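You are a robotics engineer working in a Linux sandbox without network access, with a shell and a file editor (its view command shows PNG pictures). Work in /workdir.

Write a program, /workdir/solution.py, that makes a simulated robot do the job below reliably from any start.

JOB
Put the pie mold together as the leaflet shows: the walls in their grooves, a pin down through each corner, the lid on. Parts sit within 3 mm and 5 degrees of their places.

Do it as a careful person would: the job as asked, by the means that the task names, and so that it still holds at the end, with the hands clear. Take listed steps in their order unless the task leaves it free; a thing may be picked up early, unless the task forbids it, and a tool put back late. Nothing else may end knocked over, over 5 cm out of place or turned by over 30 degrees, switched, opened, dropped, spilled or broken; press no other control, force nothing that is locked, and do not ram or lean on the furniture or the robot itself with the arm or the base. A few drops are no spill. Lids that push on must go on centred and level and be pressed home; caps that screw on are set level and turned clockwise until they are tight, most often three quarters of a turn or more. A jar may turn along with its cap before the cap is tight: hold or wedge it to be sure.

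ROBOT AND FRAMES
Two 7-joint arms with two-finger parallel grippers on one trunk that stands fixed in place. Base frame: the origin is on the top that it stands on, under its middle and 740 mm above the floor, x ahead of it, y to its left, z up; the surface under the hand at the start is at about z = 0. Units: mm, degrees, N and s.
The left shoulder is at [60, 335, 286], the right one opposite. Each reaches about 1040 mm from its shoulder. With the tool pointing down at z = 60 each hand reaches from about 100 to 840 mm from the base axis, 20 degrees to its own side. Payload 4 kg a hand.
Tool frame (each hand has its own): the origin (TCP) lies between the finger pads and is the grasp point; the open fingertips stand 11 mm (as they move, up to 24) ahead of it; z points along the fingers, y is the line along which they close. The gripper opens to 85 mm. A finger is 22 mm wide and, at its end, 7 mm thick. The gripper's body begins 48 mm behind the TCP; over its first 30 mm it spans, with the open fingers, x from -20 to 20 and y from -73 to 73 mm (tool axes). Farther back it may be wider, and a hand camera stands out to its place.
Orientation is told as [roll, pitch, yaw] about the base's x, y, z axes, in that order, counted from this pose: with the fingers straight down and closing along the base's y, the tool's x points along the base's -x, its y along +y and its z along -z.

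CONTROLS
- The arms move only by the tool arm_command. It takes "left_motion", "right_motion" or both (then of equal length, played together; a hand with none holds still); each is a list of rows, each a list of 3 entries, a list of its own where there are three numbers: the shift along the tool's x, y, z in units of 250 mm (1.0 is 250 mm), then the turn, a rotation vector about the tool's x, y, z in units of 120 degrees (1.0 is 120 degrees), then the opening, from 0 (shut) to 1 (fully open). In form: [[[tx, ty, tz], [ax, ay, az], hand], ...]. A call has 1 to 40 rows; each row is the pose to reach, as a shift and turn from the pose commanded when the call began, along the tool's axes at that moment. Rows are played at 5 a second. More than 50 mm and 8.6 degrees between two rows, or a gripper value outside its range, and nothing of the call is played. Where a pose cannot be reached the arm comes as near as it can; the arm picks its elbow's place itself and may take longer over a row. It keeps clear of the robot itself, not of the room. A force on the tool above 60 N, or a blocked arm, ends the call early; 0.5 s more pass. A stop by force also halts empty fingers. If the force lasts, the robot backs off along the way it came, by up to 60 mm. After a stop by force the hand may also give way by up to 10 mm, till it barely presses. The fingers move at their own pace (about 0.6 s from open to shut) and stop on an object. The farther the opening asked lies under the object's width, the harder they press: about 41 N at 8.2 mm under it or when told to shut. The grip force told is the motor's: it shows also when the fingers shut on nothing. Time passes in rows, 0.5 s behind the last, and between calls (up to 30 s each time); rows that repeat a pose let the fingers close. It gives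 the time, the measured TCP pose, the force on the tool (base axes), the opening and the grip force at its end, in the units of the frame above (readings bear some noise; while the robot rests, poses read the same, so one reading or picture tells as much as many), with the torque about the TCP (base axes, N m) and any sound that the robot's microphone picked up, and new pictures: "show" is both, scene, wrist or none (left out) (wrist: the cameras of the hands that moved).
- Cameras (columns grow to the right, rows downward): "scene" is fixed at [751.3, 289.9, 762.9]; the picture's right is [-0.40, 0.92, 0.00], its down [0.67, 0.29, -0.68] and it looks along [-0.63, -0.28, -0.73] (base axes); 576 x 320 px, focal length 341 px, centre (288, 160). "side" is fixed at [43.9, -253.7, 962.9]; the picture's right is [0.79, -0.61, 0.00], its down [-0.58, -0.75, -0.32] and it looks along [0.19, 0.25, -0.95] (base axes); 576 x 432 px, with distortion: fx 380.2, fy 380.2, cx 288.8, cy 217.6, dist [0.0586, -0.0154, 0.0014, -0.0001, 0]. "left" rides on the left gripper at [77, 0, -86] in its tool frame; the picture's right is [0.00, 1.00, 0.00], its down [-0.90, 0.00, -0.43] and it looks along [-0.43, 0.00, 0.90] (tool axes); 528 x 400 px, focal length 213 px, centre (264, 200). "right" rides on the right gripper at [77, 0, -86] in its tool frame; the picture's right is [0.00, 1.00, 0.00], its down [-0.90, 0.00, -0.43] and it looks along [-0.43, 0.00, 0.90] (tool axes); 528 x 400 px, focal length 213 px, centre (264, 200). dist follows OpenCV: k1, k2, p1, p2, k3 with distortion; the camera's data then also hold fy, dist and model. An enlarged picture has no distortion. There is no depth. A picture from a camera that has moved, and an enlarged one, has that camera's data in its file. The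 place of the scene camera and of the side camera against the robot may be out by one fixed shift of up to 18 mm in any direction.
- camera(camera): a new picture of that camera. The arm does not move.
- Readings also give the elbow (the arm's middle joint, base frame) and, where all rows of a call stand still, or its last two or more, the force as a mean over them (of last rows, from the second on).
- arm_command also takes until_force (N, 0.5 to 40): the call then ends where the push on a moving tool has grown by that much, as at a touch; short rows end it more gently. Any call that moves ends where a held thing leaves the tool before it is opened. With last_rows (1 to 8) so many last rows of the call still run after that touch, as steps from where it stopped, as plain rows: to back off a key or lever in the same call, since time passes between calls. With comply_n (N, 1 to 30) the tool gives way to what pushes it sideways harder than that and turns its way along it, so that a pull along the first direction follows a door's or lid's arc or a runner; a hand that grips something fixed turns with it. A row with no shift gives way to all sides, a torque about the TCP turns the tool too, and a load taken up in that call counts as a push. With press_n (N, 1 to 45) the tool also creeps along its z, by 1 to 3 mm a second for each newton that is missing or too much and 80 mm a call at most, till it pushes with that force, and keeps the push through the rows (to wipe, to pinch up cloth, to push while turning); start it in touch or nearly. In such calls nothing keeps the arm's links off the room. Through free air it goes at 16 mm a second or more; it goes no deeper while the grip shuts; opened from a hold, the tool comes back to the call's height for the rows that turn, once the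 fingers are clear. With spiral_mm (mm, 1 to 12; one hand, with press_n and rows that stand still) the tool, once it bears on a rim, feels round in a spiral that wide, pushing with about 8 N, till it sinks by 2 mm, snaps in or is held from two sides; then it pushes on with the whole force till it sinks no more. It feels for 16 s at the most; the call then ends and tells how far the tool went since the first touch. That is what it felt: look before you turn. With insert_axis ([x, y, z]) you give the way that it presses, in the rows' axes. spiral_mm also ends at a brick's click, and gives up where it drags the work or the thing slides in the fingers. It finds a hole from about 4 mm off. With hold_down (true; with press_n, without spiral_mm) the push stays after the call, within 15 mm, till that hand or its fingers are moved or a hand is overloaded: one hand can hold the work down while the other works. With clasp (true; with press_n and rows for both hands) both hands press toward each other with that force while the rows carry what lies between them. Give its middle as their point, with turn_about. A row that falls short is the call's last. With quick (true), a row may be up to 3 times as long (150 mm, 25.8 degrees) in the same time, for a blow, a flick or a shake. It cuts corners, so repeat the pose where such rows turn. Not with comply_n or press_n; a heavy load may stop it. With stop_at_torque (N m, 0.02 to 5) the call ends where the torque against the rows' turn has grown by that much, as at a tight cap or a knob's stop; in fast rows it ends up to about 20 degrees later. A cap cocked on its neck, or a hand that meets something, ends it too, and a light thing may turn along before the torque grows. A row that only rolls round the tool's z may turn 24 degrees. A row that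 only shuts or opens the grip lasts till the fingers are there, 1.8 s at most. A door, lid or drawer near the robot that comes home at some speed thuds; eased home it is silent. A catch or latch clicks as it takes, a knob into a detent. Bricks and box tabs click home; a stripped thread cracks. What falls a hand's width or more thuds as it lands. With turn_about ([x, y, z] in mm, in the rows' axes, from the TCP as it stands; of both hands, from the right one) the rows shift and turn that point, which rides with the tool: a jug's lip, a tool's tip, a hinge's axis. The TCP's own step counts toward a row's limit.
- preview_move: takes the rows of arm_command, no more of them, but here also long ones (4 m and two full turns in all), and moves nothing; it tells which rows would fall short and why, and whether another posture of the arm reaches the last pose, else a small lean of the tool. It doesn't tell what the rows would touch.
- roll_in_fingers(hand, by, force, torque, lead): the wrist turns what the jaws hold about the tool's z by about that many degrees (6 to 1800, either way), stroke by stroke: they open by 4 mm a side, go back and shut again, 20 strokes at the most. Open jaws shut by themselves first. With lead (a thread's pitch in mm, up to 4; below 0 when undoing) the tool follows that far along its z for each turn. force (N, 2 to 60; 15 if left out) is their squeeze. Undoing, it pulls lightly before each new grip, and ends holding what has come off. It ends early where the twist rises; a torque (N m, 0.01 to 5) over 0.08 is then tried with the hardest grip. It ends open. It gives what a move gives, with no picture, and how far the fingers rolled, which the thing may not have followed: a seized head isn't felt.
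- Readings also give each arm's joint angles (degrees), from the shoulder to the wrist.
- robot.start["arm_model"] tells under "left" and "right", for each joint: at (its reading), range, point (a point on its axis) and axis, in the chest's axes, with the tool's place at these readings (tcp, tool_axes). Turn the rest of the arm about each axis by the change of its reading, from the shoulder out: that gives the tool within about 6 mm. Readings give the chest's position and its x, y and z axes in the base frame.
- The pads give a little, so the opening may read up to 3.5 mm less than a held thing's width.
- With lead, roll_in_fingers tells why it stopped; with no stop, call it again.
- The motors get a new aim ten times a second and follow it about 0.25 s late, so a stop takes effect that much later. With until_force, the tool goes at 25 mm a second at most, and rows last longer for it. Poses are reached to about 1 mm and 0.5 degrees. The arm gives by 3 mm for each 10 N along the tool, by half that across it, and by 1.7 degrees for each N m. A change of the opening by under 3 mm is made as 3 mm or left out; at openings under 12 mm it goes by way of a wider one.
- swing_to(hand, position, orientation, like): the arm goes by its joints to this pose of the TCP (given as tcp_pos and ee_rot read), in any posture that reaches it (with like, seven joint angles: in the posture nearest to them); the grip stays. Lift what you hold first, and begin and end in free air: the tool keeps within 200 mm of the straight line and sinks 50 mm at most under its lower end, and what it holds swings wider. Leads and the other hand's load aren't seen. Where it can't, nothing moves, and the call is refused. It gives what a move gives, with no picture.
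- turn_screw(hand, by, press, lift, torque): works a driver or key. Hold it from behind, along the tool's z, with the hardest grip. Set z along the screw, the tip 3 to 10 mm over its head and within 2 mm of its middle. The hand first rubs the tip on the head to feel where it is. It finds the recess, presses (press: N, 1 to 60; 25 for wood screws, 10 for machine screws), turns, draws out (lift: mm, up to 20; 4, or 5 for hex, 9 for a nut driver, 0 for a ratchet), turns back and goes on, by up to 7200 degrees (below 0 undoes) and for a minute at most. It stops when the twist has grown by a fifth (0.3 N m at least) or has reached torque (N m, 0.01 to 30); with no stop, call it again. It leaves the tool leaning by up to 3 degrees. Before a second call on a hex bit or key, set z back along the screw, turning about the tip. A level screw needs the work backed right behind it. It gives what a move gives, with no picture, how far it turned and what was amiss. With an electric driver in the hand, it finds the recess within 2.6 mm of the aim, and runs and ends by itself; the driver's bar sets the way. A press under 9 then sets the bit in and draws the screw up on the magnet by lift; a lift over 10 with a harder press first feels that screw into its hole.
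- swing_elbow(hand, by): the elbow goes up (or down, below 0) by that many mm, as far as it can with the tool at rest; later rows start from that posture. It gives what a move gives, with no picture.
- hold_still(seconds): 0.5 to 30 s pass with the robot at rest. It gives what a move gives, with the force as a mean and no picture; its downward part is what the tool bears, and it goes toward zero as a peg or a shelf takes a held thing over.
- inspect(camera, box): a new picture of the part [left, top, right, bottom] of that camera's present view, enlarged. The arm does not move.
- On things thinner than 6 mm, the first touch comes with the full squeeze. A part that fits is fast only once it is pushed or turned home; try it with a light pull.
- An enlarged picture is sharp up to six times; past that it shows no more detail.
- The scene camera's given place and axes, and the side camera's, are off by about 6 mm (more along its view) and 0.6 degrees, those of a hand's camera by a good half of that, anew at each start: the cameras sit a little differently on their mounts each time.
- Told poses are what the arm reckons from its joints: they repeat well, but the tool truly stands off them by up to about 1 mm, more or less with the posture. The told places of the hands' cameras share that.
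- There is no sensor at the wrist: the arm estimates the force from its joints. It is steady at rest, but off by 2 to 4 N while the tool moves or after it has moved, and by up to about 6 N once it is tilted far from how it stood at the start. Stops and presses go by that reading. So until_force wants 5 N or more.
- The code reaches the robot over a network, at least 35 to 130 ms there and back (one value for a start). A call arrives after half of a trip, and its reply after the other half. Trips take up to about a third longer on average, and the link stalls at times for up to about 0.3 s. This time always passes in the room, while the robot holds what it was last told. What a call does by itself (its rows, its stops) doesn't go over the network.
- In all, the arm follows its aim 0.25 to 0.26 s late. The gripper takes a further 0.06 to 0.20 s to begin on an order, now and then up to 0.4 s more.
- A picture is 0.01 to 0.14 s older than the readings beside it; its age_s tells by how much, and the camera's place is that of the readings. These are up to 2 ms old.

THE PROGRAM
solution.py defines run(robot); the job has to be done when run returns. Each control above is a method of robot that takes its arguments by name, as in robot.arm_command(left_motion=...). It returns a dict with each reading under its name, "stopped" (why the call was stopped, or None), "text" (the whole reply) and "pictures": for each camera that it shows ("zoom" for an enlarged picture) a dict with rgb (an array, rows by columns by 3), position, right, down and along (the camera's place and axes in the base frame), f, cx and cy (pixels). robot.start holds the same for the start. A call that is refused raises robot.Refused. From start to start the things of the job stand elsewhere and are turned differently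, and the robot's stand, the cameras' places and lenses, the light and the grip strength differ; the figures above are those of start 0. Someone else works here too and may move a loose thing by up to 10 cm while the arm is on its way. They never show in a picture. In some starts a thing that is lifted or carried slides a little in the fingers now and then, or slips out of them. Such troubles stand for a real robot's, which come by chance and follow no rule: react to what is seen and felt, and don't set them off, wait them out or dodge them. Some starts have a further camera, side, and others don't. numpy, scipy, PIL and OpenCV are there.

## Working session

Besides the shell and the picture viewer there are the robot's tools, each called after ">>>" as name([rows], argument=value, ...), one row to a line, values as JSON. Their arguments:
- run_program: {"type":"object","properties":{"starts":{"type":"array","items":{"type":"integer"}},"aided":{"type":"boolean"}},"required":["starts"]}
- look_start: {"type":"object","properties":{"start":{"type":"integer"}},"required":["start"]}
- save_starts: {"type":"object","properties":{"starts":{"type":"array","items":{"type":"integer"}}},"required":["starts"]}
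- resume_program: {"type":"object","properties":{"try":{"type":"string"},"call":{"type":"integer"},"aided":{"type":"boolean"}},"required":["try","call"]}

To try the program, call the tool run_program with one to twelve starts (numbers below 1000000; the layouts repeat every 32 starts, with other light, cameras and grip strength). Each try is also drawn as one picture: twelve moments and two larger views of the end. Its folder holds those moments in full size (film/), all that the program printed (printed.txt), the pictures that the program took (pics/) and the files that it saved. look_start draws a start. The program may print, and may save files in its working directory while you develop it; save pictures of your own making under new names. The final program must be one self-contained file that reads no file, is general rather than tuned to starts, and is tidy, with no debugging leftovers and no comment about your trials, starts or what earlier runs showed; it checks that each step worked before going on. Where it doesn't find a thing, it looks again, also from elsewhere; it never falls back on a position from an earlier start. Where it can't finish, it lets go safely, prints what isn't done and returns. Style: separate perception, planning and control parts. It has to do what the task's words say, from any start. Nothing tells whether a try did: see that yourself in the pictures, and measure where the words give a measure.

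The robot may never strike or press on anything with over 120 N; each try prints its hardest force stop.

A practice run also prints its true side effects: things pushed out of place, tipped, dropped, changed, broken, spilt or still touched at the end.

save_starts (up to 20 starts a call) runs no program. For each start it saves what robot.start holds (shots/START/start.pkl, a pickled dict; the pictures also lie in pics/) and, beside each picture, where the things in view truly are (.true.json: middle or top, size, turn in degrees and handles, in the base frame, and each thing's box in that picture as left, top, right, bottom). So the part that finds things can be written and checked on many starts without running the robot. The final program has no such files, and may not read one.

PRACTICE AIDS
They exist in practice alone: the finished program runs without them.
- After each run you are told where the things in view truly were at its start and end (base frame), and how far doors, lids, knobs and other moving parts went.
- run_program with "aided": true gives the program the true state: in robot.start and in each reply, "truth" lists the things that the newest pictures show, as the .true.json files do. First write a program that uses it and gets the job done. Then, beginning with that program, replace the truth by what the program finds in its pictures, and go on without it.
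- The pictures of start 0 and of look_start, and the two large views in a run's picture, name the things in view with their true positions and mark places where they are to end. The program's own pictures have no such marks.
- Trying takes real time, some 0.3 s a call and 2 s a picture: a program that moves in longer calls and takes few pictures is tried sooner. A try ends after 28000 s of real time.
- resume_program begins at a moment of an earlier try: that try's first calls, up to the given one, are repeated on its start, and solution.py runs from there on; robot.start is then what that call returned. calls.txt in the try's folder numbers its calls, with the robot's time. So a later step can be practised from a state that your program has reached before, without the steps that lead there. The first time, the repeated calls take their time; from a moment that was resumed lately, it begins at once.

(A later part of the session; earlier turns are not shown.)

```bash
cd /workdir && cat src/70_job.py
```

```text
# ======================================================================================
# The job
# ======================================================================================

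SURVEY_HEIGHT = 430.0
NEAR_STATIONS = [((190, -200), (230, -250)), ((190, -10), (270, -50)), ((440, -10), (290, -50)), ((440, -230), (250, -250)),
                 ((440, 130), (290, 130)), ((440, 380), (290, 380)), ((230, 370), (320, 380)), ((190, 130), (290, 150))]
FAR_STATIONS = [((600, -40), (640, 30)), ((740, 10), (700, 60)), ((700, 170), (700, 80)), ((560, 220), (620, 100))]

# The stops of a part on its way in: how far outward of its place and how far above it. A short wall comes
# down outside the long walls' knuckles and then slides in between them, so that their roundness guides it.
APPROACHES = {LONG_WALL: ((-12, 96), (-12, 20)), LID: ((0, 47), (0, 28), (0, 15)),
              SHORT_WALL: ((17, 96), (17, 58), (17, 34), (3.2, 34), (3.2, 16))}
MOST_SETBACKS, MOST_IN_A_ROW = 14, 6


class Job:
    def __init__(self, robot):
        self.robot = robot
        self.arms = [Arm(robot, "right"), Arm(robot, "left")]
        self.table = Table([arm.chain.root for arm in self.arms])
        self.failed_grasps = []

    def room(self, *left_out):
        return Room(self.table.obstacles(*left_out), self.failed_grasps)

    def other(self, arm):
        return self.arms[arm is self.arms[0]]

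    def travel(self, arm, goal):
        """Takes one arm somewhere, with the other out of its way."""
        self.other(arm).park(self.room())
        arm.travel(goal, self.room())

    # ---------------------------------------------------------------------------- looking

    def go_and_see(self, arm, eyes, points):
        """Brings the camera to one of the eyes; tells whether that worked."""
        tool = plan_viewpoint(arm, eyes, points, self.room())
        if tool is None:
            return False
        if not arm.load and arm.grip < FULL_OPENING:
            arm.set_grip(FULL_OPENING)
        self.travel(arm, tool)
        return True

    def tour(self, stations):
        views = []
        for arm in sorted(self.arms, key=lambda arm: arm.parked):
            for eye, middle in stations:
                ring = [[*middle, 30] + 150 * turn(Z, yaw)[:, 0] for yaw in range(0, 360, 30)]
                if (eye[1] > 50) == (arm.side > 0) and self.go_and_see(arm, [np.array([*eye, SURVEY_HEIGHT])], ring):
                    views += arm.look_round()
        return views

    def survey(self):
        """Looks over the table, further out too if something is missing, and finds everything anew."""
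        table, views = self.table, []
        held = [arm.load for arm in self.arms if arm.load]
        for stations in (NEAR_STATIONS, FAR_STATIONS):
            more = self.tour(stations)
            if more:
                views += more
                if not table.leaflet:
                    table.find_leaflet(views)
                table.search_mold(views)
                if table.placed:
                    self.inspect_mold(min(self.arms, key=lambda arm: arm.parked))
                table.take_stock(views, held)
                table.adopt()
            if table.base and not any(table.missing(shape, held) for shape in NAMES):
                break
        dump("survey", views, self)  # DEV
        if not table.base:
            raise Setback("the mold's base is not in sight")

    def look_from_sides(self, arm, points, across, count=2):
        """Views of the points from eyes round them, starting in the direction across."""
        views, middle = [], np.mean(points, 0)
        for side in range(count):
            bearings = 360 / count * side + np.array([0, 35, -35, 70, -70])
            eyes = [middle + reach * turn(Z, bearing) @ across + 220 * Z for reach in (120, 60) for bearing in bearings]
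            if self.go_and_see(arm, eyes, points):
                views += arm.look_at(points, margin=20)
        return views

    def examine(self, arm, part):
        """Looks closely at a part and fits it anew. Gives the views, or None if it is not there."""
        across = unit(np.cross(part.pose[:3, 0] if part.shape is not PIN else part.centre - arm.chain.root, Z))
        views = self.look_from_sides(arm, part.corners, across) or self.look_from_sides(self.other(arm), part.corners, across)
        return views if views and self.table.refresh(part, views) else None

    def inspect_mold(self, arm):
        """Checks that the placed parts sit in their places; those that do not count as loose. Tells whether it saw them all."""
        table = self.table
        points = np.vstack([body.corners for body in table.mold])
        across = table.base.pose[:3, :3] @ unit([1, 1.5, 0])
        views = self.look_from_sides(arm, points, across) or self.look_from_sides(self.other(arm), points, across)
        snap("inspect", views, table.mold, table.bodies())  # DEV
        seen = True
        for place in table.check_mold(views):
            part = table.placed[place]
            there = self.examine(arm, part)
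            if not there or not table.sits_in(place, part):
                print(f"a {NAMES[place.shape]} does not sit in its place")
                table.loose.append(table.placed.pop(place))
                seen = seen and there
        table.adopt()
        return bool(seen)

    def sight_load(self, arm, views, steady=False):
        """Notes how the load sits in the fingers; gives it where it is."""
        arm.load.pose = arm.grasp.clamped(arm.load)
        load = fit_load(arm.carried, arm.pose @ arm.grasp.pads, views, self.table.bodies(), steady)
        arm.load.pose = inverse(arm.pose) @ load.pose
        log("   load", descr(load), twist_between(arm.grasp.pads, arm.load.pose @ arm.grasp.tool @ arm.grasp.pads).round(1))  # DEV
        return load

    def sight_mold(self, arm, views, spread):
        match = self.table.locate_mold(views, [arm.carried], spread, 0.6)
        log("   mold %.2f" % match, descr(self.table.base))  # DEV
        snap("sight", views, [arm.carried, *self.table.mold], self.table.bodies())  # DEV
        if match < 0.3:
            raise Setback("the mold is not where it was")

    def sight(self, arm, place, spread=0.4, steady=False):
        """Sees the load and the mold in the same pictures."""
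        views = arm.look_at(np.vstack([arm.carried.corners, self.table.base.corners]), self.near_end(arm, place))
        self.sight_load(arm, views, steady)
        self.sight_mold(arm, views, spread)
        log("   rel", twist_between(place.pose, inverse(self.table.base.pose) @ arm.carried.pose).round(2))  # DEV

    def near_end(self, arm, place):
        """The part of the load that lies toward the camera, as it is now and in its place."""
        cloud = arm.load.cloud
        local = arm.load.shape.cloud[cloud[:, 0] > cloud[:, 0].max() - 50]
        return np.vstack([apply(arm.carried.pose, local), apply(self.table.nearest_goal(place, arm.carried), local)])

    # ---------------------------------------------------------------------------- taking

    def grip(self, arm, part, grasp):
        """Closes in on a part from just over it and takes hold."""
        tool = part.pose @ grasp.entry
        advance = fingertip(grasp.width) - fingertip(grasp.opening)
        arm.settle(backed_off(tool, 26), (0.6, 0.4))
        on_table = lowest(backed_off(tool, -2), grasp.width) < BOARD_TOP + 6
        if arm.feel(backed_off(tool, -advance - 1) if on_table else tool, 2.0 if on_table else 4.0):
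            short = -apply(inverse(tool), arm.pose[:3, 3])[2]
            if not on_table or short + advance > 9:
                raise Setback(f"the fingers met something at a {NAMES[part.shape]}")
            tool = backed_off(tool, max(short + advance + 0.2, 0))
        arm.move(tool)
        arm.set_grip(0)
        log("  grip", arm.name, arm.opening, arm.force)  # DEV
        if not -4 < arm.opening - grasp.width < 2.5 or arm.opening < 0.8:
            arm.set_grip(grasp.opening)
            raise Setback(f"the fingers missed a {NAMES[part.shape]}")
        arm.load, arm.grasp = Body(part.shape, grasp.clamped(Body(part.shape, inverse(arm.pose) @ part.pose))), grasp

    def pick(self, arm, part, grasp, views):
        self.failed_grasps.append(part.pose @ grasp.entry)
        self.travel(arm, backed_off(part.pose @ grasp.entry, 95))
        above = arm.look_at(part.corners, margin=20)
        check = polish(Body(part.shape, part.pose), above, self.table.bodies(part), rough_belief(part, 0.5), 0.7)
        log("  hover", descr(check))  # DEV
        snap("hover", above, [check], self.table.bodies(part))  # DEV
        if check.match < 0.3 or np.linalg.norm(check.centre - part.centre) > 5:
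            raise Setback(f"a {NAMES[part.shape]} has moved")
        polish(part, views + above, self.table.bodies(part), rough_belief(part, 0.4), 0.6)
        log("  final", descr(part))  # DEV
        arm.set_grip(grasp.opening)
        self.grip(arm, part, grasp)
        self.failed_grasps.pop()
        self.table.loose.remove(part)
        if part.shape is PIN:
            self.sight_load(arm, arm.look_at(arm.carried.corners), steady=True)
        arm.move(shifted(arm.aim, 32 * Z), 8.0)

    def fetch(self):
        """Picks up what lies in the mold's way, from the top down, else a part whose turn it is. Gives the arm that holds it."""
        table = self.table

        def plan(part):
            return plan_pick(part, table.goals(part.shape) if part.shape is table.due else [], self.arms, self.room(part))

        def planned(parts):
            return [(way, part) for way, part in zip(map(plan, parts), parts) if way]

        plans = planned(table.in_the_way()) or planned([part for part in table.loose if part.shape is table.due])
        if not plans:
            raise Setback(f"no {NAMES[table.due]} is in reach")
        (cost, arm, _), part = min(plans, key=lambda option: option[0][0] - option[1].centre[2] * bool(table.in_the_way()))
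        log("fit", descr(part), arm.name, "%.1f" % cost)  # DEV
        views = self.examine(arm, part)
        if not views:
            table.phantoms.append(part)
            raise Setback(f"a {NAMES[part.shape]} is not where it seemed")
        table.adopt()
        if part not in table.loose:
            return None
        way = plan(part)
        if not way:
            raise Setback(f"a {NAMES[part.shape]} cannot be taken")
        self.pick(way[1], part, way[2], views)
        return way[1]

    def hand_over(self, giver):
        """Passes a wall that was lying to the other hand, which takes it by its upper edge. Gives that arm."""
        taker, shape = self.other(giver), giver.load.shape
        way = plan_meeting(shape, giver, giver.grasp, taker, self.table.goals(shape), self.room())
        if not way:
            raise Setback(f"the hands cannot pass a {NAMES[shape]} between them")
        _, meeting, take = way
        self.travel(giver, meeting @ inverse(giver.load.pose))
        wall = self.sight_load(giver, giver.look_at(giver.carried.corners))
        taker.set_grip(take.opening)
        taker.travel(backed_off(wall.pose @ take.tool, 90), Room([*self.table.obstacles(), giver.hand, wall]))
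        views = taker.look_at(wall.corners)
        polish(wall, views, [giver.hand], Belief(wall.pose, (2, 2, 2, 1, 1, 1), pose(wall.centre)), 0.6)
        log("  taker sees", descr(wall), twist_between(giver.carried.pose, wall.pose).round(1))  # DEV
        snap("taker", views, [wall], [giver.hand])  # DEV
        self.grip(taker, wall, take)
        giver.load = None
        giver.set_grip(FULL_OPENING)
        giver.move(backed_off(giver.aim, 90), 20.0)
        return taker

    # ---------------------------------------------------------------------------- putting

    def over_mouth(self, arm, mouth, yaw, height):
        """The tool's pose with the held pin upright and its point at a height over a bore's mouth."""
        return pose(mouth.pose[:3, 3] + height * Z, turn(Z, yaw)) @ inverse(arm.load.pose)

    def sight_point(self, arm, mouth, yaw):
        """Brings a held pin high over a bore and notes where its point is."""
        self.travel(arm, self.over_mouth(arm, mouth, yaw, 50))
        views = arm.look_at(arm.carried.corners, arm.carried.pose[None, :3, 3])
        pin = self.sight_load(arm, views[:1])
        fit_point(pin, arm.pose @ arm.grasp.pads, views[1])
        snap("point", views, [pin], [])  # DEV
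        arm.load.pose = inverse(arm.pose) @ pin.pose

    def thread_pin(self, arm, mouth, yaw, depths):
        """Lowers a pin into a bore, by way of the depths. Tells whether it reached the last of them."""
        arm.settle(self.over_mouth(arm, mouth, yaw, 50), (1, 0.3))
        if arm.feel(self.over_mouth(arm, mouth, yaw, 14), 4.0, 8.0):
            return False
        views = arm.look_at(arm.carried.corners, mouth.corners)
        pin = fit_load(arm.carried, arm.pose @ arm.grasp.pads, views[:1], self.table.bodies())
        if np.linalg.norm(pin.centre - arm.carried.centre) > 2.5 or not fit_mouth(mouth, views[1], [arm.carried]):
            log("   slid or no bore", pin.centre - arm.carried.centre)  # DEV
            return False
        snap("bore", views, [arm.carried, mouth], [])  # DEV
        arm.settle(self.over_mouth(arm, mouth, yaw, 6), (0.25, 0.15))
        *stages, goal = (self.over_mouth(arm, mouth, yaw, -depth) for depth in depths)
        if not all(map(arm.peck, stages)):
            return False
        arm.feel(shifted(goal, -3.5 * Z), 1.5, 8.0)
        return (arm.pose - goal)[2, 3] < 5

    def insert_pin(self, arm, place, spin):
        """Lowers a pin through the two knuckles of a corner. Tells whether it went home."""
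        yaw = heading(self.table.goal(place, spin)[:3, 0])
        self.sight_point(arm, self.table.mouth(place), yaw)
        self.sight_mold(arm, arm.look_at(np.vstack([body.corners for body in self.table.mold])), 1.0)
        return self.thread_pin(arm, self.table.mouth(place), yaw, (10, 32, PIN_SHAFT))

    def stow_pin(self, arm):
        """Stands the held pin in a free socket. Tells whether that worked."""
        spots = list(itertools.product(self.table.free_sockets(), range(0, 360, 30)))
        best = plan_delivery(arm, [pose(socket.pose[:3, 3], turn(Z, yaw)) for socket, yaw in spots], self.room()) if spots else None
        if best is None:
            return False
        socket, yaw = spots[best]
        mouth = Body(SOCKET_MOUTH, pose((*socket.pose[:2, 3], BOARD_TOP + SOCKET_DEPTH)))
        self.sight_point(arm, mouth, yaw)
        if not self.thread_pin(arm, mouth, yaw, (10, SOCKET_DEPTH)):
            self.table.sockets.remove(socket)
            self.table.fixtures.append(socket)
            raise Setback("a corner pin does not go into a socket")
        self.table.loose.append(self.let_go(arm))
        return True

    def stand_on_rim(self, arm, tool):
        """Stands a wall beside its groove, which levels it in the fingers and tells how high it is held."""
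        arm.feel(shifted(tool, -12 * Z), 1.5, 14.0)
        goal, wall = tool @ arm.load.pose, arm.carried.pose
        pitch = goal[:3, 1] * (twist_between(wall, goal)[3:] @ goal[:3, 1])
        wall = twisted_about(wall, np.concatenate([np.zeros(3), pitch]), (arm.pose @ arm.grasp.pads)[:3, 3])
        rise = goal[2, 3] - wall[2, 3]
        log("   rim: pitch %.1f rise %.1f" % (pitch @ goal[:3, 1], rise))  # DEV
        if not -9 < rise < 4:
            return False
        arm.load.pose = inverse(arm.pose) @ shifted(wall, rise * Z)
        arm.aim = arm.pose
        arm.move(shifted(arm.aim, 3 * Z))
        return True

    def insert(self, arm, place, spin):
        """Lowers the load into its place, looking at both on the way. Tells whether it went home."""
        def tool(outward, height):
            return self.table.goal(place, spin) @ pose((0, outward, height)) @ inverse(arm.load.pose)

        stops = APPROACHES[place.shape]
        self.travel(arm, tool(*stops[0]))
        self.sight(arm, place, 1.0)
        for stop, onward in zip(stops, stops[1:]):
            arm.settle(tool(*stop))
            if arm.feel(tool(*onward), 4.0 if onward[1] < stop[1] else 1.5, 8.0):
                return False
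            self.sight(arm, place)
        arm.settle(tool(*stops[-1]))
        if place.shape in WALLS:
            rim = BOARD_TOP - GROOVE_FLOOR
            if not self.stand_on_rim(arm, tool(stops[-1][0], rim)):
                return False
            arm.settle(tool(0, rim + 3))
            self.sight(arm, place, steady=True)
            arm.settle(tool(0, rim + 2.5))
        left = arm.ease_down(tool(0, 0))
        log("   left %.1f" % left)  # DEV
        return left < 2

    def let_go(self, arm):
        """Opens the fingers and takes the hand away. Gives the part as it was left."""
        arm.check_load()
        arm.aim = arm.pose
        part, arm.load = arm.carried, None
        arm.set_grip(arm.grasp.release)
        arm.move(backed_off(arm.aim, 35), 10.0)
        arm.rise(CRUISE + 30)
        return part

    def set_down(self, arm):
        """Stands the load on a bare spot of the table; a pin goes into a socket if there is one."""
        if arm.load.shape is PIN and self.stow_pin(arm):
            return
        rest = plan_rest(arm, self.arms, self.table)
        if rest is None:
            raise Setback(f"there is no room to put a {NAMES[arm.load.shape]} down")
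        log("  set down at", rest[:3, 3].round(), heading(rest[:3, 0]))  # DEV
        self.travel(arm, shifted(rest @ inverse(arm.load.pose), CRUISE * Z))
        self.sight_load(arm, arm.look_at(arm.carried.corners))
        tool = rest @ inverse(arm.load.pose)
        arm.settle(shifted(tool, CRUISE * Z), (1, 0.4))
        if not arm.feel(shifted(tool, 14 * Z), 5.0):
            arm.feel(shifted(tool, -5 * Z), 1.0, 8.0)
            arm.aim = arm.pose
        if arm.pose[2, 3] > tool[2, 3] + BOARD_TOP + 4:
            raise Setback("something lies on the spot that seemed bare")
        self.table.loose.append(self.let_go(arm))

    def deliver(self, arm):
        """Puts the load in its place; or down, if it is not its turn or the other arm has to take it on."""
        keep(self)  # DEV
        table, shape = self.table, arm.load.shape
        ways = [(place, spin) for place in table.open_places(shape) for spin in place.turns]
        best = plan_delivery(arm, table.goals(shape), self.room()) if shape is table.due and not table.in_the_way() else None
        if best is None:
            return self.set_down(arm)
        for _ in range(3):
            if (self.insert_pin if shape is PIN else self.insert)(arm, *ways[best]):
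                table.placed[ways[best][0]] = self.let_go(arm)
                if not self.inspect_mold(arm):
                    raise Setback("a part of the mold has gone from its place")
                return
            arm.withdraw()
        raise Setback(f"a {NAMES[shape]} does not go in")

    # ---------------------------------------------------------------------------- the steps

    def step(self):
        keep(self)  # DEV
        arm = next((arm for arm in self.arms if arm.load), None) or self.fetch()
        if arm:
            self.deliver(self.hand_over(arm) if arm.grasp.flat else arm)

    def work(self):
        """Fits part after part; after a setback it draws back and looks anew. Gives up after too many."""
        setbacks, idle, most, fresh = 0, 0, 0, False
        fresh = bool(RESUME)  # DEV
        while self.table.due and setbacks < MOST_SETBACKS and idle < MOST_IN_A_ROW:
            try:
                if not fresh:
                    for arm in sorted(self.arms, key=lambda arm: bool(arm.load)):
                        arm.withdraw()
                    self.survey()
                    fresh = True
                self.step()
            except (Setback, self.robot.Refused) as setback:
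                print("setback:", setback)
                log("SETBACK", setback)  # DEV
                setbacks, fresh = setbacks + 1, False
            idle, most = 0 if len(self.table.placed) > most else idle + 1, max(most, len(self.table.placed))

    def finish(self):
        """Leaves both hands empty and clear, and says what is not done."""
        for arm in self.arms:
            try:
                arm.withdraw()
                if arm.load:
                    self.set_down(arm)
            except (Setback, self.robot.Refused) as setback:
                print("setback:", setback)
        undone = [NAMES[place.shape] for place in PLACES if place not in self.table.placed]
        print("not in place: " + ", ".join(undone) if undone else "the pie mold is together")


def run(robot):
    dev_start(robot)  # DEV
    job = Job(robot)
    if dev_restore(job): return  # DEV
    for arm in job.arms:
        arm.calibrate()
    job.work()
    job.finish()
```

```bash
cd /workdir && cat src/45_table.py src/90_dev.py dev/lib.py
```

```text
# ======================================================================================
# Perception: what is known of the things on the table
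# ======================================================================================

TABLE_REGION = np.array([(20.0, -500), (880, 600)])
LEAST_MATCH = {LEAFLET: 0.4, BASE: 0.3, LID: 0.35, LONG_WALL: 0.33, SHORT_WALL: 0.33, PIN: 0.5}


class Table:
    """The mold's base, the parts that are in their places on it, the loose parts, and the obstacles."""

    def __init__(self, arm_roots):
        self.fixtures = [Body(ARM_FOOT, pose(root)) for root in arm_roots] + [Body(TRUNK, np.eye(4))]
        self.leaflet, self.base, self.clutter = None, None, None
        self.sockets, self.loose, self.phantoms, self.placed = [], [], [], {}

    @property
    def mold(self):
        return [self.base, *self.placed.values()] if self.base else []

    @property
    def due(self):
        """The kind of part whose turn it is, or None once all are in place."""
        return next((place.shape for place in PLACES if place not in self.placed), None)

    def bodies(self, *left_out):
        stand = [self.leaflet, Body(EASEL, level(self.leaflet.pose))] if self.leaflet else []
        return [body for body in (*self.fixtures, *stand, *self.sockets, *self.mold, *self.loose) if body not in left_out]

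    def obstacles(self, *left_out):
        """The bodies, and a screen behind the leaflet, where the table ends and furniture may stand."""
        return self.bodies(*left_out) + ([Body(BACKDROP, level(self.leaflet.pose))] if self.leaflet else [])

    def goal(self, place, spin=0.0):
        return self.base.pose @ place.pose @ pose(axes=turn(Z, spin))

    def nearest_goal(self, place, part):
        return min((self.goal(place, spin) for spin in place.turns), key=lambda goal: gap(goal, part.pose)[1])

    def mouth(self, place):
        """Where a pin enters the upper knuckle on its way to this place, given how the short wall truly stands."""
        wall = next(self.placed[earlier] for earlier in place.footing if earlier.shape is SHORT_WALL)
        tops = apply(wall.pose, SHORT_WALL.knuckle_top * [[1, 1, 1], [-1, 1, 1]])
        top = min(tops, key=lambda top: np.linalg.norm(top - self.goal(place)[:3, 3]))
        return Body(KNUCKLE_MOUTH, pose((*top[:2], GROOVE_FLOOR + SHORT_WALL.knuckle_top[2])))

    def open_places(self, shape):
        return [place for place in PLACES if place.shape is shape and place not in self.placed]

    def goals(self, shape):
        return [self.goal(place, spin) for place in self.open_places(shape) for spin in place.turns]

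    def missing(self, shape, held=()):
        return max(0, len(self.open_places(shape)) - sum(part.shape is shape for part in (*self.loose, *held)))

    def in_the_way(self):
        """The loose parts that lie where the mold is to grow."""
        return [part for part in self.loose if Body(MOLD_ROOM, self.base.pose).clearance(part.cloud) < 4]

    def roughness(self, part):
        """How much of the table under the part showed edges in the last survey; infinite where the table may have ended."""
        low, high = part.shape.bounds + [[-6], [6]]
        spread = np.stack(np.meshgrid(*(np.arange(a, b + 3, 4.0) for a, b in zip(low, high))), -1).reshape(-1, 3)
        x, y = np.round((apply(part.pose, spread)[:, :2] - TABLE_REGION[0]) / Relief.CELL).astype(int).T
        inside = min(x.min(), y.min()) >= 0 and x.max() < self.clutter.shape[1] and y.max() < self.clutter.shape[0]
        return self.clutter[y, x].mean() if inside else np.inf

    def free_sockets(self):
        return [socket for socket in self.sockets if all(socket.clearance(part.cloud) > 0 for part in self.loose)]

    # ---------------------------------------------------------------------------- the mold

    def locate_mold(self, views, others=(), spread=1.0, finest=1.0):
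        """Fits the base with all that is on it. Gives how well they match."""
        others = [*self.bodies(), *others]
        for place, part in self.placed.items():
            part.pose = self.nearest_goal(place, part)
        belief = rough_belief(self.base, spread)
        shake_into_place(self.mold, views, belief, np.geomspace(3.5 * spread, 1.2 * finest, 7), others)
        adjust(self.mold, views, belief, finest * np.array([1.5, 1.2, 1]), others)
        adjust([self.base], views, Belief(self.base.pose, (0.5, 0.5, 0.5, 0.1, 0.1, 0.3)), [finest] * 3, others)
        for part in self.placed.values():
            play = Belief(part.pose, (0.7, 0.7, 0.4, 0.7, 0.4, 0.4), part.pose)
            adjust([part], views, play, finest * np.array([1.5, 1.2, 1, 1, 1]), others)
        return edge_match(views, self.mold, 1.2 * finest, others)[0]

    def search_mold(self, views):
        """Looks all over the table for the base with what is on it."""
        shape = assembly(self.placed) if self.placed else BASE
        found = search(shape, views, TABLE_REGION, self.bodies(*self.mold), hints=self.mold and [Body(shape, self.base.pose)])
        log("  search mold", [(body.match, body.centre) for body in found])  # DEV
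        if found and found[0].match > LEAST_MATCH[BASE]:
            for part in self.placed.values():
                part.pose = found[0].pose @ inverse(self.base.pose) @ part.pose
            self.base = Body(BASE, found[0].pose)

    def sits_in(self, place, part):
        """Whether the part is where it belongs. Pins, and what later parts hold in place, are given more slack."""
        goal = Body(part.shape, self.nearest_goal(place, part))
        rises = [part.centre - goal.centre] if part.shape is PIN else part.corners - goal.corners
        slack = 1.5 * (part.shape is PIN or any(place in later.footing for later in self.placed))
        log("  sits", descr(part), (part.centre - goal.centre)[:2].round(1), np.max(rises, 0)[2].round(1))  # DEV
        return np.linalg.norm((part.centre - goal.centre)[:2]) < 3 + slack and np.max(rises, 0)[2] < 2.6 + slack and part.lean < 8

    def adopt(self):
        """Counts the loose parts that turn out to sit in their places as placed, and those that lack their footing as loose."""
        for place in PLACES:
            if not all(earlier in self.placed for earlier in place.footing):
                self.loose += [self.placed.pop(place)] if place in self.placed else []
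            elif place not in self.placed:
                for part in self.loose:
                    if part.shape is place.shape and gap(self.nearest_goal(place, part), part.pose)[0] < 8 and self.sits_in(place, part):
                        self.placed[place] = part
                        self.loose.remove(part)
                        break

    def check_mold(self, views):
        """Fits each placed part on its own. Gives the places that are in doubt.

        Each shot is first brought into line with the mold, so that the arm's own errors drop out.
        """
        shots = {}
        for view in views:
            shots.setdefault(view.shot, []).append(view)
        for shot, own in shots.items():
            before = self.base.pose
            self.locate_mold(own, spread=0.6, finest=0.7)
            for earlier in itertools.takewhile(lambda other: other is not shot, shots):
                earlier.pose = self.base.pose @ inverse(before) @ earlier.pose
        for place, part in self.placed.items():
            goal = Body(part.shape, self.nearest_goal(place, part))
            polish(part, views, self.bodies(), Belief(goal.pose, (1.5, 1.5, 2.5, 2, 2, 1), pose(goal.centre)), 0.7)
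        return [place for place, part in self.placed.items() if not self.sits_in(place, part) or part.match < 0.28]

    # ---------------------------------------------------------------------------- the loose parts

    def find_leaflet(self, views):
        found = search(LEAFLET, views, TABLE_REGION, self.bodies())
        self.leaflet = found[0] if found and found[0].match > LEAST_MATCH[LEAFLET] else None

    def take_stock(self, views, held):
        """Finds the loose parts anew in views of the whole table."""
        hints, self.loose = self.loose, []
        for shape in (LID, PIN, LONG_WALL, SHORT_WALL):
            if self.missing(shape, held):
                found = search(shape, views, TABLE_REGION, self.bodies(), self.missing(shape, held), hints, self.phantoms)
                log("  find", [descr(body) for body in found])  # DEV
                self.loose += [body for body in found if body.match > LEAST_MATCH[shape]]
            for pin in self.loose if shape is PIN else ():
                in_socket = pin.shape is PIN and pin.lean < 10 and abs(pin.pose[2, 3] - BOARD_TOP) < 3
                if in_socket and all(socket.clearance(pin.cloud) > 0 for socket in self.sockets):
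                    self.sockets.append(Body(SOCKET, pose(apply(pin.pose, SOCKET_DEPTH * Z) - SOCKET_DEPTH * Z)))
        edges = Relief(views, TABLE_REGION, self.bodies()).level(1).max(0) > 0.2
        things = (np.vstack([body.corners[:, :2] for body in self.bodies()]) - TABLE_REGION[0]) / Relief.CELL
        between = cv2.fillConvexPoly(np.zeros(edges.shape, np.uint8), cv2.convexHull(things.astype(np.int32)), 1)
        self.clutter = np.where(between, edges, np.inf)

    def refresh(self, part, views, finest=0.7):
        """Fits a loose part to close views. Tells whether it is still there."""
        others = self.bodies(part)
        best = right_way_round(polish(Body(part.shape, part.pose), views, others, finest=finest), views, others, finest)
        if part.shape is PIN:
            best.match = shows_brass(views, best, others)
        log("  refresh", descr(best))  # DEV
        snap("refresh", views, [best], others)  # DEV
        if best.match > LEAST_MATCH[part.shape]:
            part.pose, part.match = best.pose, best.match
        return best.match > LEAST_MATCH[part.shape]
import pickle, time
np.set_printoptions(suppress=True,precision=2,linewidth=200)
TAG={BASE:'base',LONG_WALL:'long',SHORT_WALL:'short',LID:'lid',PIN:'pin',LEAFLET:'leaf'}
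TRUE={BASE:'pie mold base',LONG_WALL:'long mold wall',SHORT_WALL:'short mold wall',LID:'pie mold lid',PIN:'corner pin',LEAFLET:'leaflet'}
DEV=dict(n=0,truth=[],calls=0,file=None,t0=time.process_time())
def dev_start(robot):
    for side in ('left','right'):
        if side not in robot.start['pictures']: robot.start['pictures'][side]=robot.camera(camera=side)['pictures'][side]
    DEV.update(n=0,truth=robot.start.get('truth') or [],calls=0,file=open('log.txt','w'))
    for name in ('arm_command','hold_still','swing_to','inspect','preview_move','swing_elbow','camera'):
        def wrap(f):
            def g(**k):
                r=f(**k);DEV['calls']+=1
                for t in r.get('truth') or []:
                    same=[o for o in DEV['truth'] if o['name']==t['name']]
                    DEV['truth']=[o for o in DEV['truth'] if not(o['name']==t['name'] and np.linalg.norm(np.array(o['centre'])-t['centre'])<25)]+[t]
                return r
            return g
        try: setattr(robot,name,wrap(getattr(robot,name)))
        except Exception as e: print('wrap',e)
def log(*a):
    if DEV['file']: print('%4d %3.0f'%(DEV['calls'],time.process_time()-DEV['t0']),*a,file=DEV['file'],flush=True)
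def descr(b):
    s='%s %.2f %s yaw=%.1f lean=%.1f'%(TAG[b.shape],b.match,np.round(b.centre,1),heading(b.pose[:3,0]),b.lean)
    ts=[t for t in DEV['truth'] if t['name']==TRUE[b.shape]]
    if ts and b.shape is not LEAFLET:
        t=min(ts,key=lambda t:np.linalg.norm(b.centre-t['centre']))
        dy=(heading(b.pose[:3,0])-t['yaw'])%360-180
        if b.shape in (BASE,LID): dy=(dy+90)%180-90
        s+=' <%s %.0f t%d>'%(np.round(b.centre-t['centre'],1),0 if b.shape is PIN else dy,t['tilt'])
    return s
def pack(views):
    shots=list(dict.fromkeys(v.shot for v in views))
    return dict(shots=[dict(told=s.pose,hand=[(b.pose,0,round(-2*b.shape.high[5][1])) for b in s.hand[:1]]) for s in shots],
      views=[dict(png=cv2.imencode('.png',v.rgb)[1],f=v.focal,cx=v.middle[0]+.5,cy=v.middle[1]+.5,shot=shots.index(v.shot)) for v in views])
SHAPES={v:k for k,v in globals().items() if isinstance(v,Shape)}
def packb(bodies): return [(SHAPES.get(b.shape),b.pose,b.match) for b in bodies if b.shape in SHAPES]
def dump(name,views,job):
    DEV['n']+=1
    pickle.dump(dict(pack(views),extra=dict(truth=DEV['truth'],bodies=packb(job.table.bodies()))),open('%03d_%s.pkl'%(DEV['n'],name),'wb'))
    log('mounts',*[a.camera[:3,3] for a in job.arms])
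def snap(name,views,bodies,others):
    DEV['n']+=1
    pickle.dump(dict(pack(views),extra=dict(truth=DEV['truth'],bodies=packb(bodies),others=packb([o for o in others if o not in bodies]))),open('%03d_%s.pkl'%(DEV['n'],name),'wb'))
    log('   snap',DEV['n'],name)

import io, base64, zlib
RESUME=None
class _P(pickle.Pickler):
    def persistent_id(self,o):
        if isinstance(o,Shape): return ('S',SHAPES[o])
        if isinstance(o,Place): return ('P',PLACES.index(o))
        if isinstance(o,type) and o.__name__ in ('Body','Grasp'): return ('S',o.__name__)
class _U(pickle.Unpickler):
    def persistent_load(self,p): return globals()[p[1]] if p[0]=='S' else PLACES[p[1]]
def _flat(o):
    if isinstance(o,(Body,Grasp)): return ('OBJ',type(o).__name__,_flat(o.__dict__))
    if isinstance(o,dict): return {k:_flat(v) for k,v in o.items()}
    if isinstance(o,list): return [_flat(v) for v in o]
    return o
def _unflat(o):
    if isinstance(o,tuple) and len(o)==3 and isinstance(o[0],str) and o[0]=='OBJ':
        x=object.__new__(globals()[o[1]]);x.__dict__.update(_unflat(o[2]));return x
    if isinstance(o,dict): return {k:_unflat(v) for k,v in o.items()}
    if isinstance(o,list): return [_unflat(v) for v in o]
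    return o
def keep(job):
    st=dict(table=job.table.__dict__,arms=[{k:v for k,v in a.__dict__.items() if k not in ('robot','chain')} for a in job.arms],calls=DEV['calls'],truth=DEV['truth'])
    for a in st['arms']: a['reading']={k:v for k,v in a['reading'].items() if k not in ('pictures','truth')}
    f=io.BytesIO();_P(f).dump(_flat(st))
    open('state_%04d.z'%DEV['calls'],'wb').write(zlib.compress(f.getvalue()))
def load_state(raw): return _unflat(_U(io.BytesIO(zlib.decompress(raw))).load())
def dev_restore(job):
    if not RESUME: return False
    st=load_state(base64.b64decode(RESUME))
    job.table.__dict__.update(st['table'])
    for a,s in zip(job.arms,st['arms']): a.__dict__.update(s)
    DEV['calls']=st['calls']+2;DEV['truth']=st['truth']
    job.work();job.finish()
    return True
import os
os.environ['OMP_NUM_THREADS']='1';os.environ['OPENBLAS_NUM_THREADS']='1'
import pickle,glob,sys,re,time,json
for f in sorted(glob.glob('/workdir/src/[0-8]*.py')): exec(compile(open(f).read(),f,'exec'))
np.set_printoptions(suppress=True,precision=2,linewidth=170)
def load_views(f,cal=False):
    d=pickle.load(open(f,'rb'))
    shots=[Shot(s['told'],[Body(hand_shape(round(2*abs(h[1])) if len(h)==2 else h[2]),h[0]) for h in s['hand']]) for s in d['shots']]
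    views=[View(dict(rgb=cv2.imdecode(v['png'],1),f=v['f'],cx=v['cx'],cy=v['cy']),shots[v['shot']]) for v in d['views']]
    if cal:
        for m in set(s['mount'] for s in d['shots']):
            own=[sh for sh,s in zip(shots,d['shots']) if s['mount']==m];Es=[]
            for sh in own[:3]:
                v=min((v for v in views if v.shot is sh),key=lambda v:v.focal);h=sh.hand;sh.hand=[]
                Es.append(twist_between(np.eye(4),camera_error([v],h[0].pose)));sh.hand=h
            for sh in own: sh.pose=sh.pose@twisted(np.eye(4),np.median(Es,0))
    return views,d['extra']
def draw(v,bodies,sc=1):
    im=cv2.resize(v.rgb[:,:,::-1],None,fx=sc,fy=sc,interpolation=cv2.INTER_CUBIC)
    im=(255*(im/255.)**0.7).astype(np.uint8)
    for b in bodies:
        _,px,n,_,w=v.outline(b,bodies)
        for q,ww in zip((px+.5)*sc-.5,w): cv2.circle(im,tuple(np.round(q*8).astype(int)),6,(0,255,0) if ww>.7 else (255,0,255),-1,cv2.LINE_AA,3)
    return im
def mont(ims,cols,sc=1,name='m'):
    H=max(i.shape[0] for i in ims);W=max(i.shape[1] for i in ims)
    ims=[np.pad(i if i.ndim==3 else np.dstack([i]*3),((0,H-i.shape[0]),(0,W-i.shape[1]),(0,0))) for i in ims]
    while len(ims)%cols: ims.append(np.zeros_like(ims[0]))
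    m=np.vstack([np.hstack(ims[i:i+cols]) for i in range(0,len(ims),cols)])
    if sc!=1:m=cv2.resize(m,None,fx=sc,fy=sc,interpolation=cv2.INTER_AREA if sc<1 else cv2.INTER_CUBIC)
    cv2.imwrite(f'/workdir/dev/{name}.png',m)
KINDS={'pie mold base':BASE,'long mold wall':LONG_WALL,'short mold wall':SHORT_WALL,'pie mold lid':LID,'corner pin':PIN,'leaflet':LEAFLET}
TAG={BASE:'base',LONG_WALL:'long',SHORT_WALL:'short',LID:'lid',PIN:'pin',LEAFLET:'leaf'}
SURVEYS=(2,3,5,7,9,12,17,18,19,25,28,31)
FIXED=[Body(ARM_FOOT,pose((60,330,0))),Body(ARM_FOOT,pose((60,-330,0))),Body(TRUNK,pose())]
def true_centre(t):
    c=np.array(t['centre'],float)
    if t['name']=='leaflet': c=c+turn(Z,t['yaw'])@[0,-19,0]
    return c
def nearest_truth(T,b):
    ts=[t for t in T if KINDS.get(t['name']) is b.shape]
    if not ts: return None,999
    t=min(ts,key=lambda t:np.linalg.norm(true_centre(t)-b.centre))
    return t,np.linalg.norm(true_centre(t)-b.centre)
def descr(b):
    return '%s c=%s yaw=%.1f tilt=%.1f'%(TAG[b.shape],np.round(b.centre,1),heading(b.pose[:3,0]),angle_between(b.pose[:3,2],Z))
def log(*a): print(*a)
def snap(*a): pass
def load_snap(f):
    views,ex=load_views(f)
    mk=lambda L:[Body(globals()[n],p) for n,p,m in L]
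    return views,mk(ex.get('bodies',[])),mk(ex.get('others',[])),ex['truth']
def draw(v,bodies,others=(),sc=1):
    im=cv2.resize(v.rgb[:,:,::-1],None,fx=sc,fy=sc,interpolation=cv2.INTER_CUBIC)
    im=(255*(im/255.)**0.7).astype(np.uint8)
    for b in bodies:
        _,px,n,_,w=v.outline(b,[*bodies,*others])
        for q,ww in zip((px+.5)*sc-.5,w): cv2.circle(im,tuple(np.round(q*8).astype(int)),6,(0,255,0) if ww>.7 else (255,0,255),-1,cv2.LINE_AA,3)
    return im
def rundir(s): return sorted(glob.glob(f'/workdir/runs/*_start{s}'))[-1] if str(s).isdigit() else '/workdir/runs/'+s
class FakeRobot:
    def __init__(s,n): s.start=pickle.load(open(f'/workdir/shots/{n}/start.pkl','rb'))
def fake_job(n,dumpfile=None):
    job=Job(FakeRobot(n))
    if dumpfile:
        ex=pickle.load(open(dumpfile,'rb'))['extra'];t=job.table
        for nm,p,m in ex['bodies']:
            b=Body(globals()[nm],p);b.match=m
            if nm=='LEAFLET': t.leaflet=b
            elif nm=='BASE': t.base=b
            elif nm=='SOCKET': t.sockets.append(b)
            elif b.shape in NAMES:
                pl=[q for q in PLACES if q.shape is b.shape and gap(t.nearest_goal(q,b),b.pose)[0]<6]
                if pl: t.placed[pl[0]]=b
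                else: t.loose.append(b)
    return job
def state_job(run,call):
    import types
    g=globals();sv={k:g[k] for k in ('log','snap','descr','TAG')}
    exec(open('/workdir/src/90_dev.py').read(),g);g.update(sv)
    d=rundir(run);job=Job(FakeRobot(int(d.split('start')[-1])%32))
    st=load_state(open(d+'/state_%04d.z'%call,'rb').read())
    job.table.__dict__.update(st['table'])
    for a,s in zip(job.arms,st['arms']): a.__dict__.update(s)
    return job,st['truth']
def dump(*a): pass
def keep(*a): pass
```

```bash
cd /workdir && cat src/30_vision.py
```

```text
# ======================================================================================
# Perception: pictures, and fitting the shapes to their edges
# ======================================================================================

DIRECTIONS = 12


def direction_bin(vectors, slack=0.0):
    return np.round(np.arctan2(vectors[..., 1], vectors[..., 0]) * (DIRECTIONS / np.pi) + slack).astype(int) % DIRECTIONS


class Shot:
    """One place of a camera, with the hand that blocks its view; all the pictures taken from there share it."""

    def __init__(self, place, hand=()):
        self.pose, self.hand = place, list(hand)


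class View:
    """One picture with its edges."""

    def __init__(self, picture, shot):
        self.rgb, self.shot = picture["rgb"], shot
        self.focal, self.middle = picture["f"], np.array([picture["cx"], picture["cy"]]) - 0.5
        self.size = np.array(self.rgb.shape[1::-1])
        shade = cv2.GaussianBlur(np.log(self.rgb.astype(np.float32) + 14), (0, 0), 0.8)
        dx, dy = cv2.Scharr(shade, -1, 1, 0) / 32, cv2.Scharr(shade, -1, 0, 1) / 32
        # Edge energy with its direction as a doubled angle, so that the sign of the contrast drops out.
        energy = np.dstack([(dx * dx - dy * dy).mean(2), (2 * dx * dy).mean(2)])
        self.energy = cv2.GaussianBlur(energy, (0, 0), 0.5)
        self.grain = float(np.clip(np.percentile(np.linalg.norm(self.energy[::3, ::3], axis=2), 40) ** 0.5, 0.004, 0.016))

    def edgels(self):
        """The pixels on edges, and the directions of these edges."""
        strength = np.sqrt(np.linalg.norm(self.energy, axis=2))
        angle = np.arctan2(self.energy[..., 1], self.energy[..., 0]) / 2
        normals = np.dstack([np.cos(angle), np.sin(angle)])
        pixels = np.dstack(np.meshgrid(*map(np.arange, self.size))).astype(np.float32)
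        beside = np.maximum(*(cv2.remap(strength, pixels + side * normals, None, cv2.INTER_LINEAR) for side in (-1, 1)))
        ridge = (strength >= 0.97 * beside) & (strength > np.clip(6 * self.grain, 0.04, 0.06)) & self.contains(pixels)
        return pixels[ridge], normals[ridge][:, ::-1] * [-1, 1]

    def chamfer(self):
        """For each direction and pixel: how far away the nearest such edge is, in quarters of a pixel."""
        pixels, tangents = self.edgels
        maps = np.ones((DIRECTIONS, *self.size[::-1]), np.uint8)
        for slack in (-0.4, 0.4):
            maps[direction_bin(tangents, slack), pixels[:, 1].astype(int), pixels[:, 0].astype(int)] = 0
        return np.array([np.minimum(4 * cv2.distanceTransform(layer, cv2.DIST_L2, 3), 255) for layer in maps], np.uint8)

    def brass(self):
        """The pixels that are far yellower than the wood."""
        shade = np.log(cv2.GaussianBlur(self.rgb.astype(np.float32), (0, 0), 0.8) + 14)
        yellow = (shade[..., 0] + shade[..., 1]) / 2 - shade[..., 2]
        mask = (yellow > max(np.percentile(yellow, 65), 0.25) + 0.33) & (shade[..., 0] - shade[..., 1] < 0.6 * yellow)
        return cv2.morphologyEx(mask.astype(np.uint8), cv2.MORPH_CLOSE, np.ones((3, 3))) > 0

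    @staticmethod
    def told_pose(picture):
        axes = np.stack([picture["right"], picture["down"], picture["along"]], 1)
        return pose(picture["position"], Rotation.from_matrix(axes).as_matrix())

    @property
    def eye(self):
        return self.shot.pose[:3, 3]

    def project(self, points):
        """Pixels and depths of points in the base frame."""
        local = apply(inverse(self.shot.pose), points)
        depth = np.maximum(local[..., 2], 1e-3)
        return self.middle + self.focal * local[..., :2] / depth[..., None], depth

    def contains(self, pixels, margin=2):
        return ((pixels > margin) & (pixels < self.size - 1 - margin)).all(-1)

    def rays(self, pixels):
        local = np.concatenate([(np.asarray(pixels) - self.middle) / self.focal, np.ones(np.shape(pixels)[:-1] + (1,))], -1)
        return local @ self.shot.pose[:3, :3].T

    def on_level(self, pixels, height):
        rays = self.rays(pixels)
        return self.eye + rays * ((height - self.eye[2]) / np.minimum(rays[..., 2:], -1e-3))

    def sees(self, points, others=()):
        """Which of the points are in the picture, and not behind the hand or the other bodies."""
        eye = self.eye
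        pixels, depth = self.project(points)
        keep = self.contains(pixels) & (depth > 20)
        for other in [*others, *self.shot.hand]:
            if keep.any():
                lifted = points[keep] + 0.6 * unit(eye - points[keep])
                keep[keep] = ~other.hides(lifted, eye)
        return keep

    def may_see(self, body):
        pixel, depth = self.project(body.centre)
        return depth > 1 and self.contains(pixel, -1.5 * self.focal * body.shape.radius / depth)

    def outline(self, body, others=()):
        """The body's edges that show here: points, pixels, their normals, depths and weights."""
        points, along, contour = body.shape.outline(apply(inverse(body.pose), self.eye))
        points, along = apply(body.pose, points), along @ body.pose[:3, :3].T
        keep = self.sees(points, [other for other in others if other is not body])
        points, along = points[keep], along[keep]
        pixels, depth = self.project(points)
        tangent = unit(self.project(points + 0.5 * along)[0] - pixels)
        return points, pixels, tangent[:, ::-1] * [-1, 1], depth, np.where(contour[keep], 1.0, 0.5)

    def edge_strength(self, pixels, normals):
        """How strong an edge runs through each pixel across its normal."""
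        energy = cv2.remap(self.energy, pixels.astype(np.float32), None, cv2.INTER_LINEAR)
        doubled = np.stack([normals[..., 0] ** 2 - normals[..., 1] ** 2, 2 * normals[..., 0] * normals[..., 1]], -1)
        return np.sqrt(np.maximum((energy * doubled).sum(-1), 0))

    def edge_offsets(self, pixels, normals, spread):
        """For each pixel: where along its normal an edge lies, within about spread, and how surely."""
        steps = np.arange(-np.ceil(2.5 * spread.max()) - 1, np.ceil(2.5 * spread.max()) + 1.1, 0.67)
        line = (pixels[:, None] + steps[:, None] * normals[:, None]).astype(np.float32)
        tangent = (normals[:, None, ::-1] * [-1.5, 1.5]).astype(np.float32)
        energy = sum(cv2.remap(self.energy, line + side * tangent, None, cv2.INTER_LINEAR) for side in (-1, 0, 1)) / 3
        doubled = np.stack([normals[:, 0] ** 2 - normals[:, 1] ** 2, 2 * normals[:, 0] * normals[:, 1]], 1)
        aligned = (energy * doubled[:, None]).sum(2)
        strength = np.sqrt(np.maximum(3 * aligned - 2 * np.linalg.norm(energy, axis=2), 0))
        before, here, after = strength[:, :-2], strength[:, 1:-1], strength[:, 2:]
        peak = (here > before) & (here >= after)
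        offsets = steps[1:-1] + 0.335 * (before - after) / np.minimum(before - 2 * here + after, -1e-9) * peak
        weights = peak * here ** 3 / (here ** 3 + (2.5 * self.grain) ** 3) * np.exp(-0.5 * (offsets / spread[:, None]) ** 2)
        best = weights.argmax(1)
        rows = np.arange(len(best))
        share = weights ** 2
        return (share * offsets).sum(1) / (share.sum(1) + 1e-12), weights[rows, best]


class Body:
    """A shape at a pose."""

    def __init__(self, shape, place):
        self.shape, self.pose, self.match = shape, place, 0.0

    @property
    def centre(self):
        return apply(self.pose, self.shape.centre)

    def hides(self, points, eye):
        centre, rays = self.centre - eye, points - eye
        share = np.clip(rays @ centre / (rays * rays).sum(1), 0, 1)
        hidden = np.linalg.norm(share[:, None] * rays - centre, axis=1) < self.shape.radius
        if hidden.any():
            back = inverse(self.pose)
            hidden[hidden] = self.shape.hides(apply(back, points[hidden]), apply(back, eye))
        return hidden

    @property
    def cloud(self):
        return apply(self.pose, self.shape.cloud)

    @property
    def corners(self):
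        return apply(self.pose, list(itertools.product(*self.shape.bounds.T)))

    @property
    def lean(self):
        return angle_between(self.pose[:3, 2], Z)

    def clearance(self, points, enough=30.0):
        """How near the points come to the body (below 0 inside), up to enough."""
        points = apply(inverse(self.pose), points)
        points = points[((points > self.shape.bounds[0] - enough) & (points < self.shape.bounds[1] + enough)).all(1)]
        return min(self.shape.distance(points).min(), enough) if len(points) else enough


class Belief:
    """Where a body is thought to be, and by how much (mm, degrees) that may be off along a frame's axes."""

    def __init__(self, anchor, spreads, frame=None):
        frame = pose(anchor[:3, 3]) if frame is None else frame
        self.anchor, self.pivot = anchor, frame[:3, 3]
        self.scatter = np.kron(np.eye(2), frame[:3, :3]) * np.asarray(spreads, float)

    def stiffness(self, point):
        """The inverse covariance of twists about the point."""
        root = np.linalg.inv(carry_over(self.pivot, point) @ self.scatter)
        return root.T @ root


def edge_evidence(view, body, others, reach, pivot):
    """Normal equations for a twist of the body about the pivot, from the edges within about reach (mm) of its outline."""
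    points, pixels, normals, depth, weights = view.outline(body, others)
    if len(points) < 4:
        return np.zeros((6, 6)), np.zeros(6)
    scale = view.focal / depth
    spread = np.maximum(reach * scale, 0.9)
    offsets, sure = view.edge_offsets(pixels, normals, spread)
    slope = -(normals * (pixels - view.middle)).sum(1, keepdims=True) / view.focal
    push = scale[:, None] * np.hstack([normals, slope]) @ view.shot.pose[:3, :3].T
    jacobian = np.hstack([push, np.cross(points - pivot, push) * np.pi / 180])
    trust = weights * sure / (0.5 ** 2 + (0.35 * scale) ** 2 + (0.5 * spread) ** 2) / 4
    return (jacobian.T * trust) @ jacobian, jacobian.T @ (trust * offsets)


def adjust(bodies, views, belief, reaches, others=(), trust_size=True):
    """Moves the bodies together until their outlines lie on the pictures' edges; the belief is about the first.

    Unless trust_size is set, how large a body looks tells nothing of its distance.
    """
    for reach in reaches:
        pivot = bodies[0].pose[:3, 3]
        matrix = belief.stiffness(pivot)
        vector = matrix @ twist_between(bodies[0].pose, belief.anchor)
        for view, body in itertools.product(views, bodies):
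            if view.may_see(body):
                stiffness, pull = edge_evidence(view, body, others, reach, pivot)
                if not trust_size:
                    ray = np.concatenate([unit(belief.pivot - view.eye), np.zeros(3)])
                    share = stiffness @ ray / (ray @ stiffness @ ray + 0.01)
                    stiffness, pull = stiffness - np.outer(share, stiffness @ ray), pull - share * (ray @ pull)
                matrix, vector = matrix + stiffness, vector + pull
        step = np.linalg.solve(matrix + 0.05 / (0.5 + reach) * np.eye(6), vector)
        for body in bodies:
            body.pose = twisted_about(body.pose, step, pivot)
```

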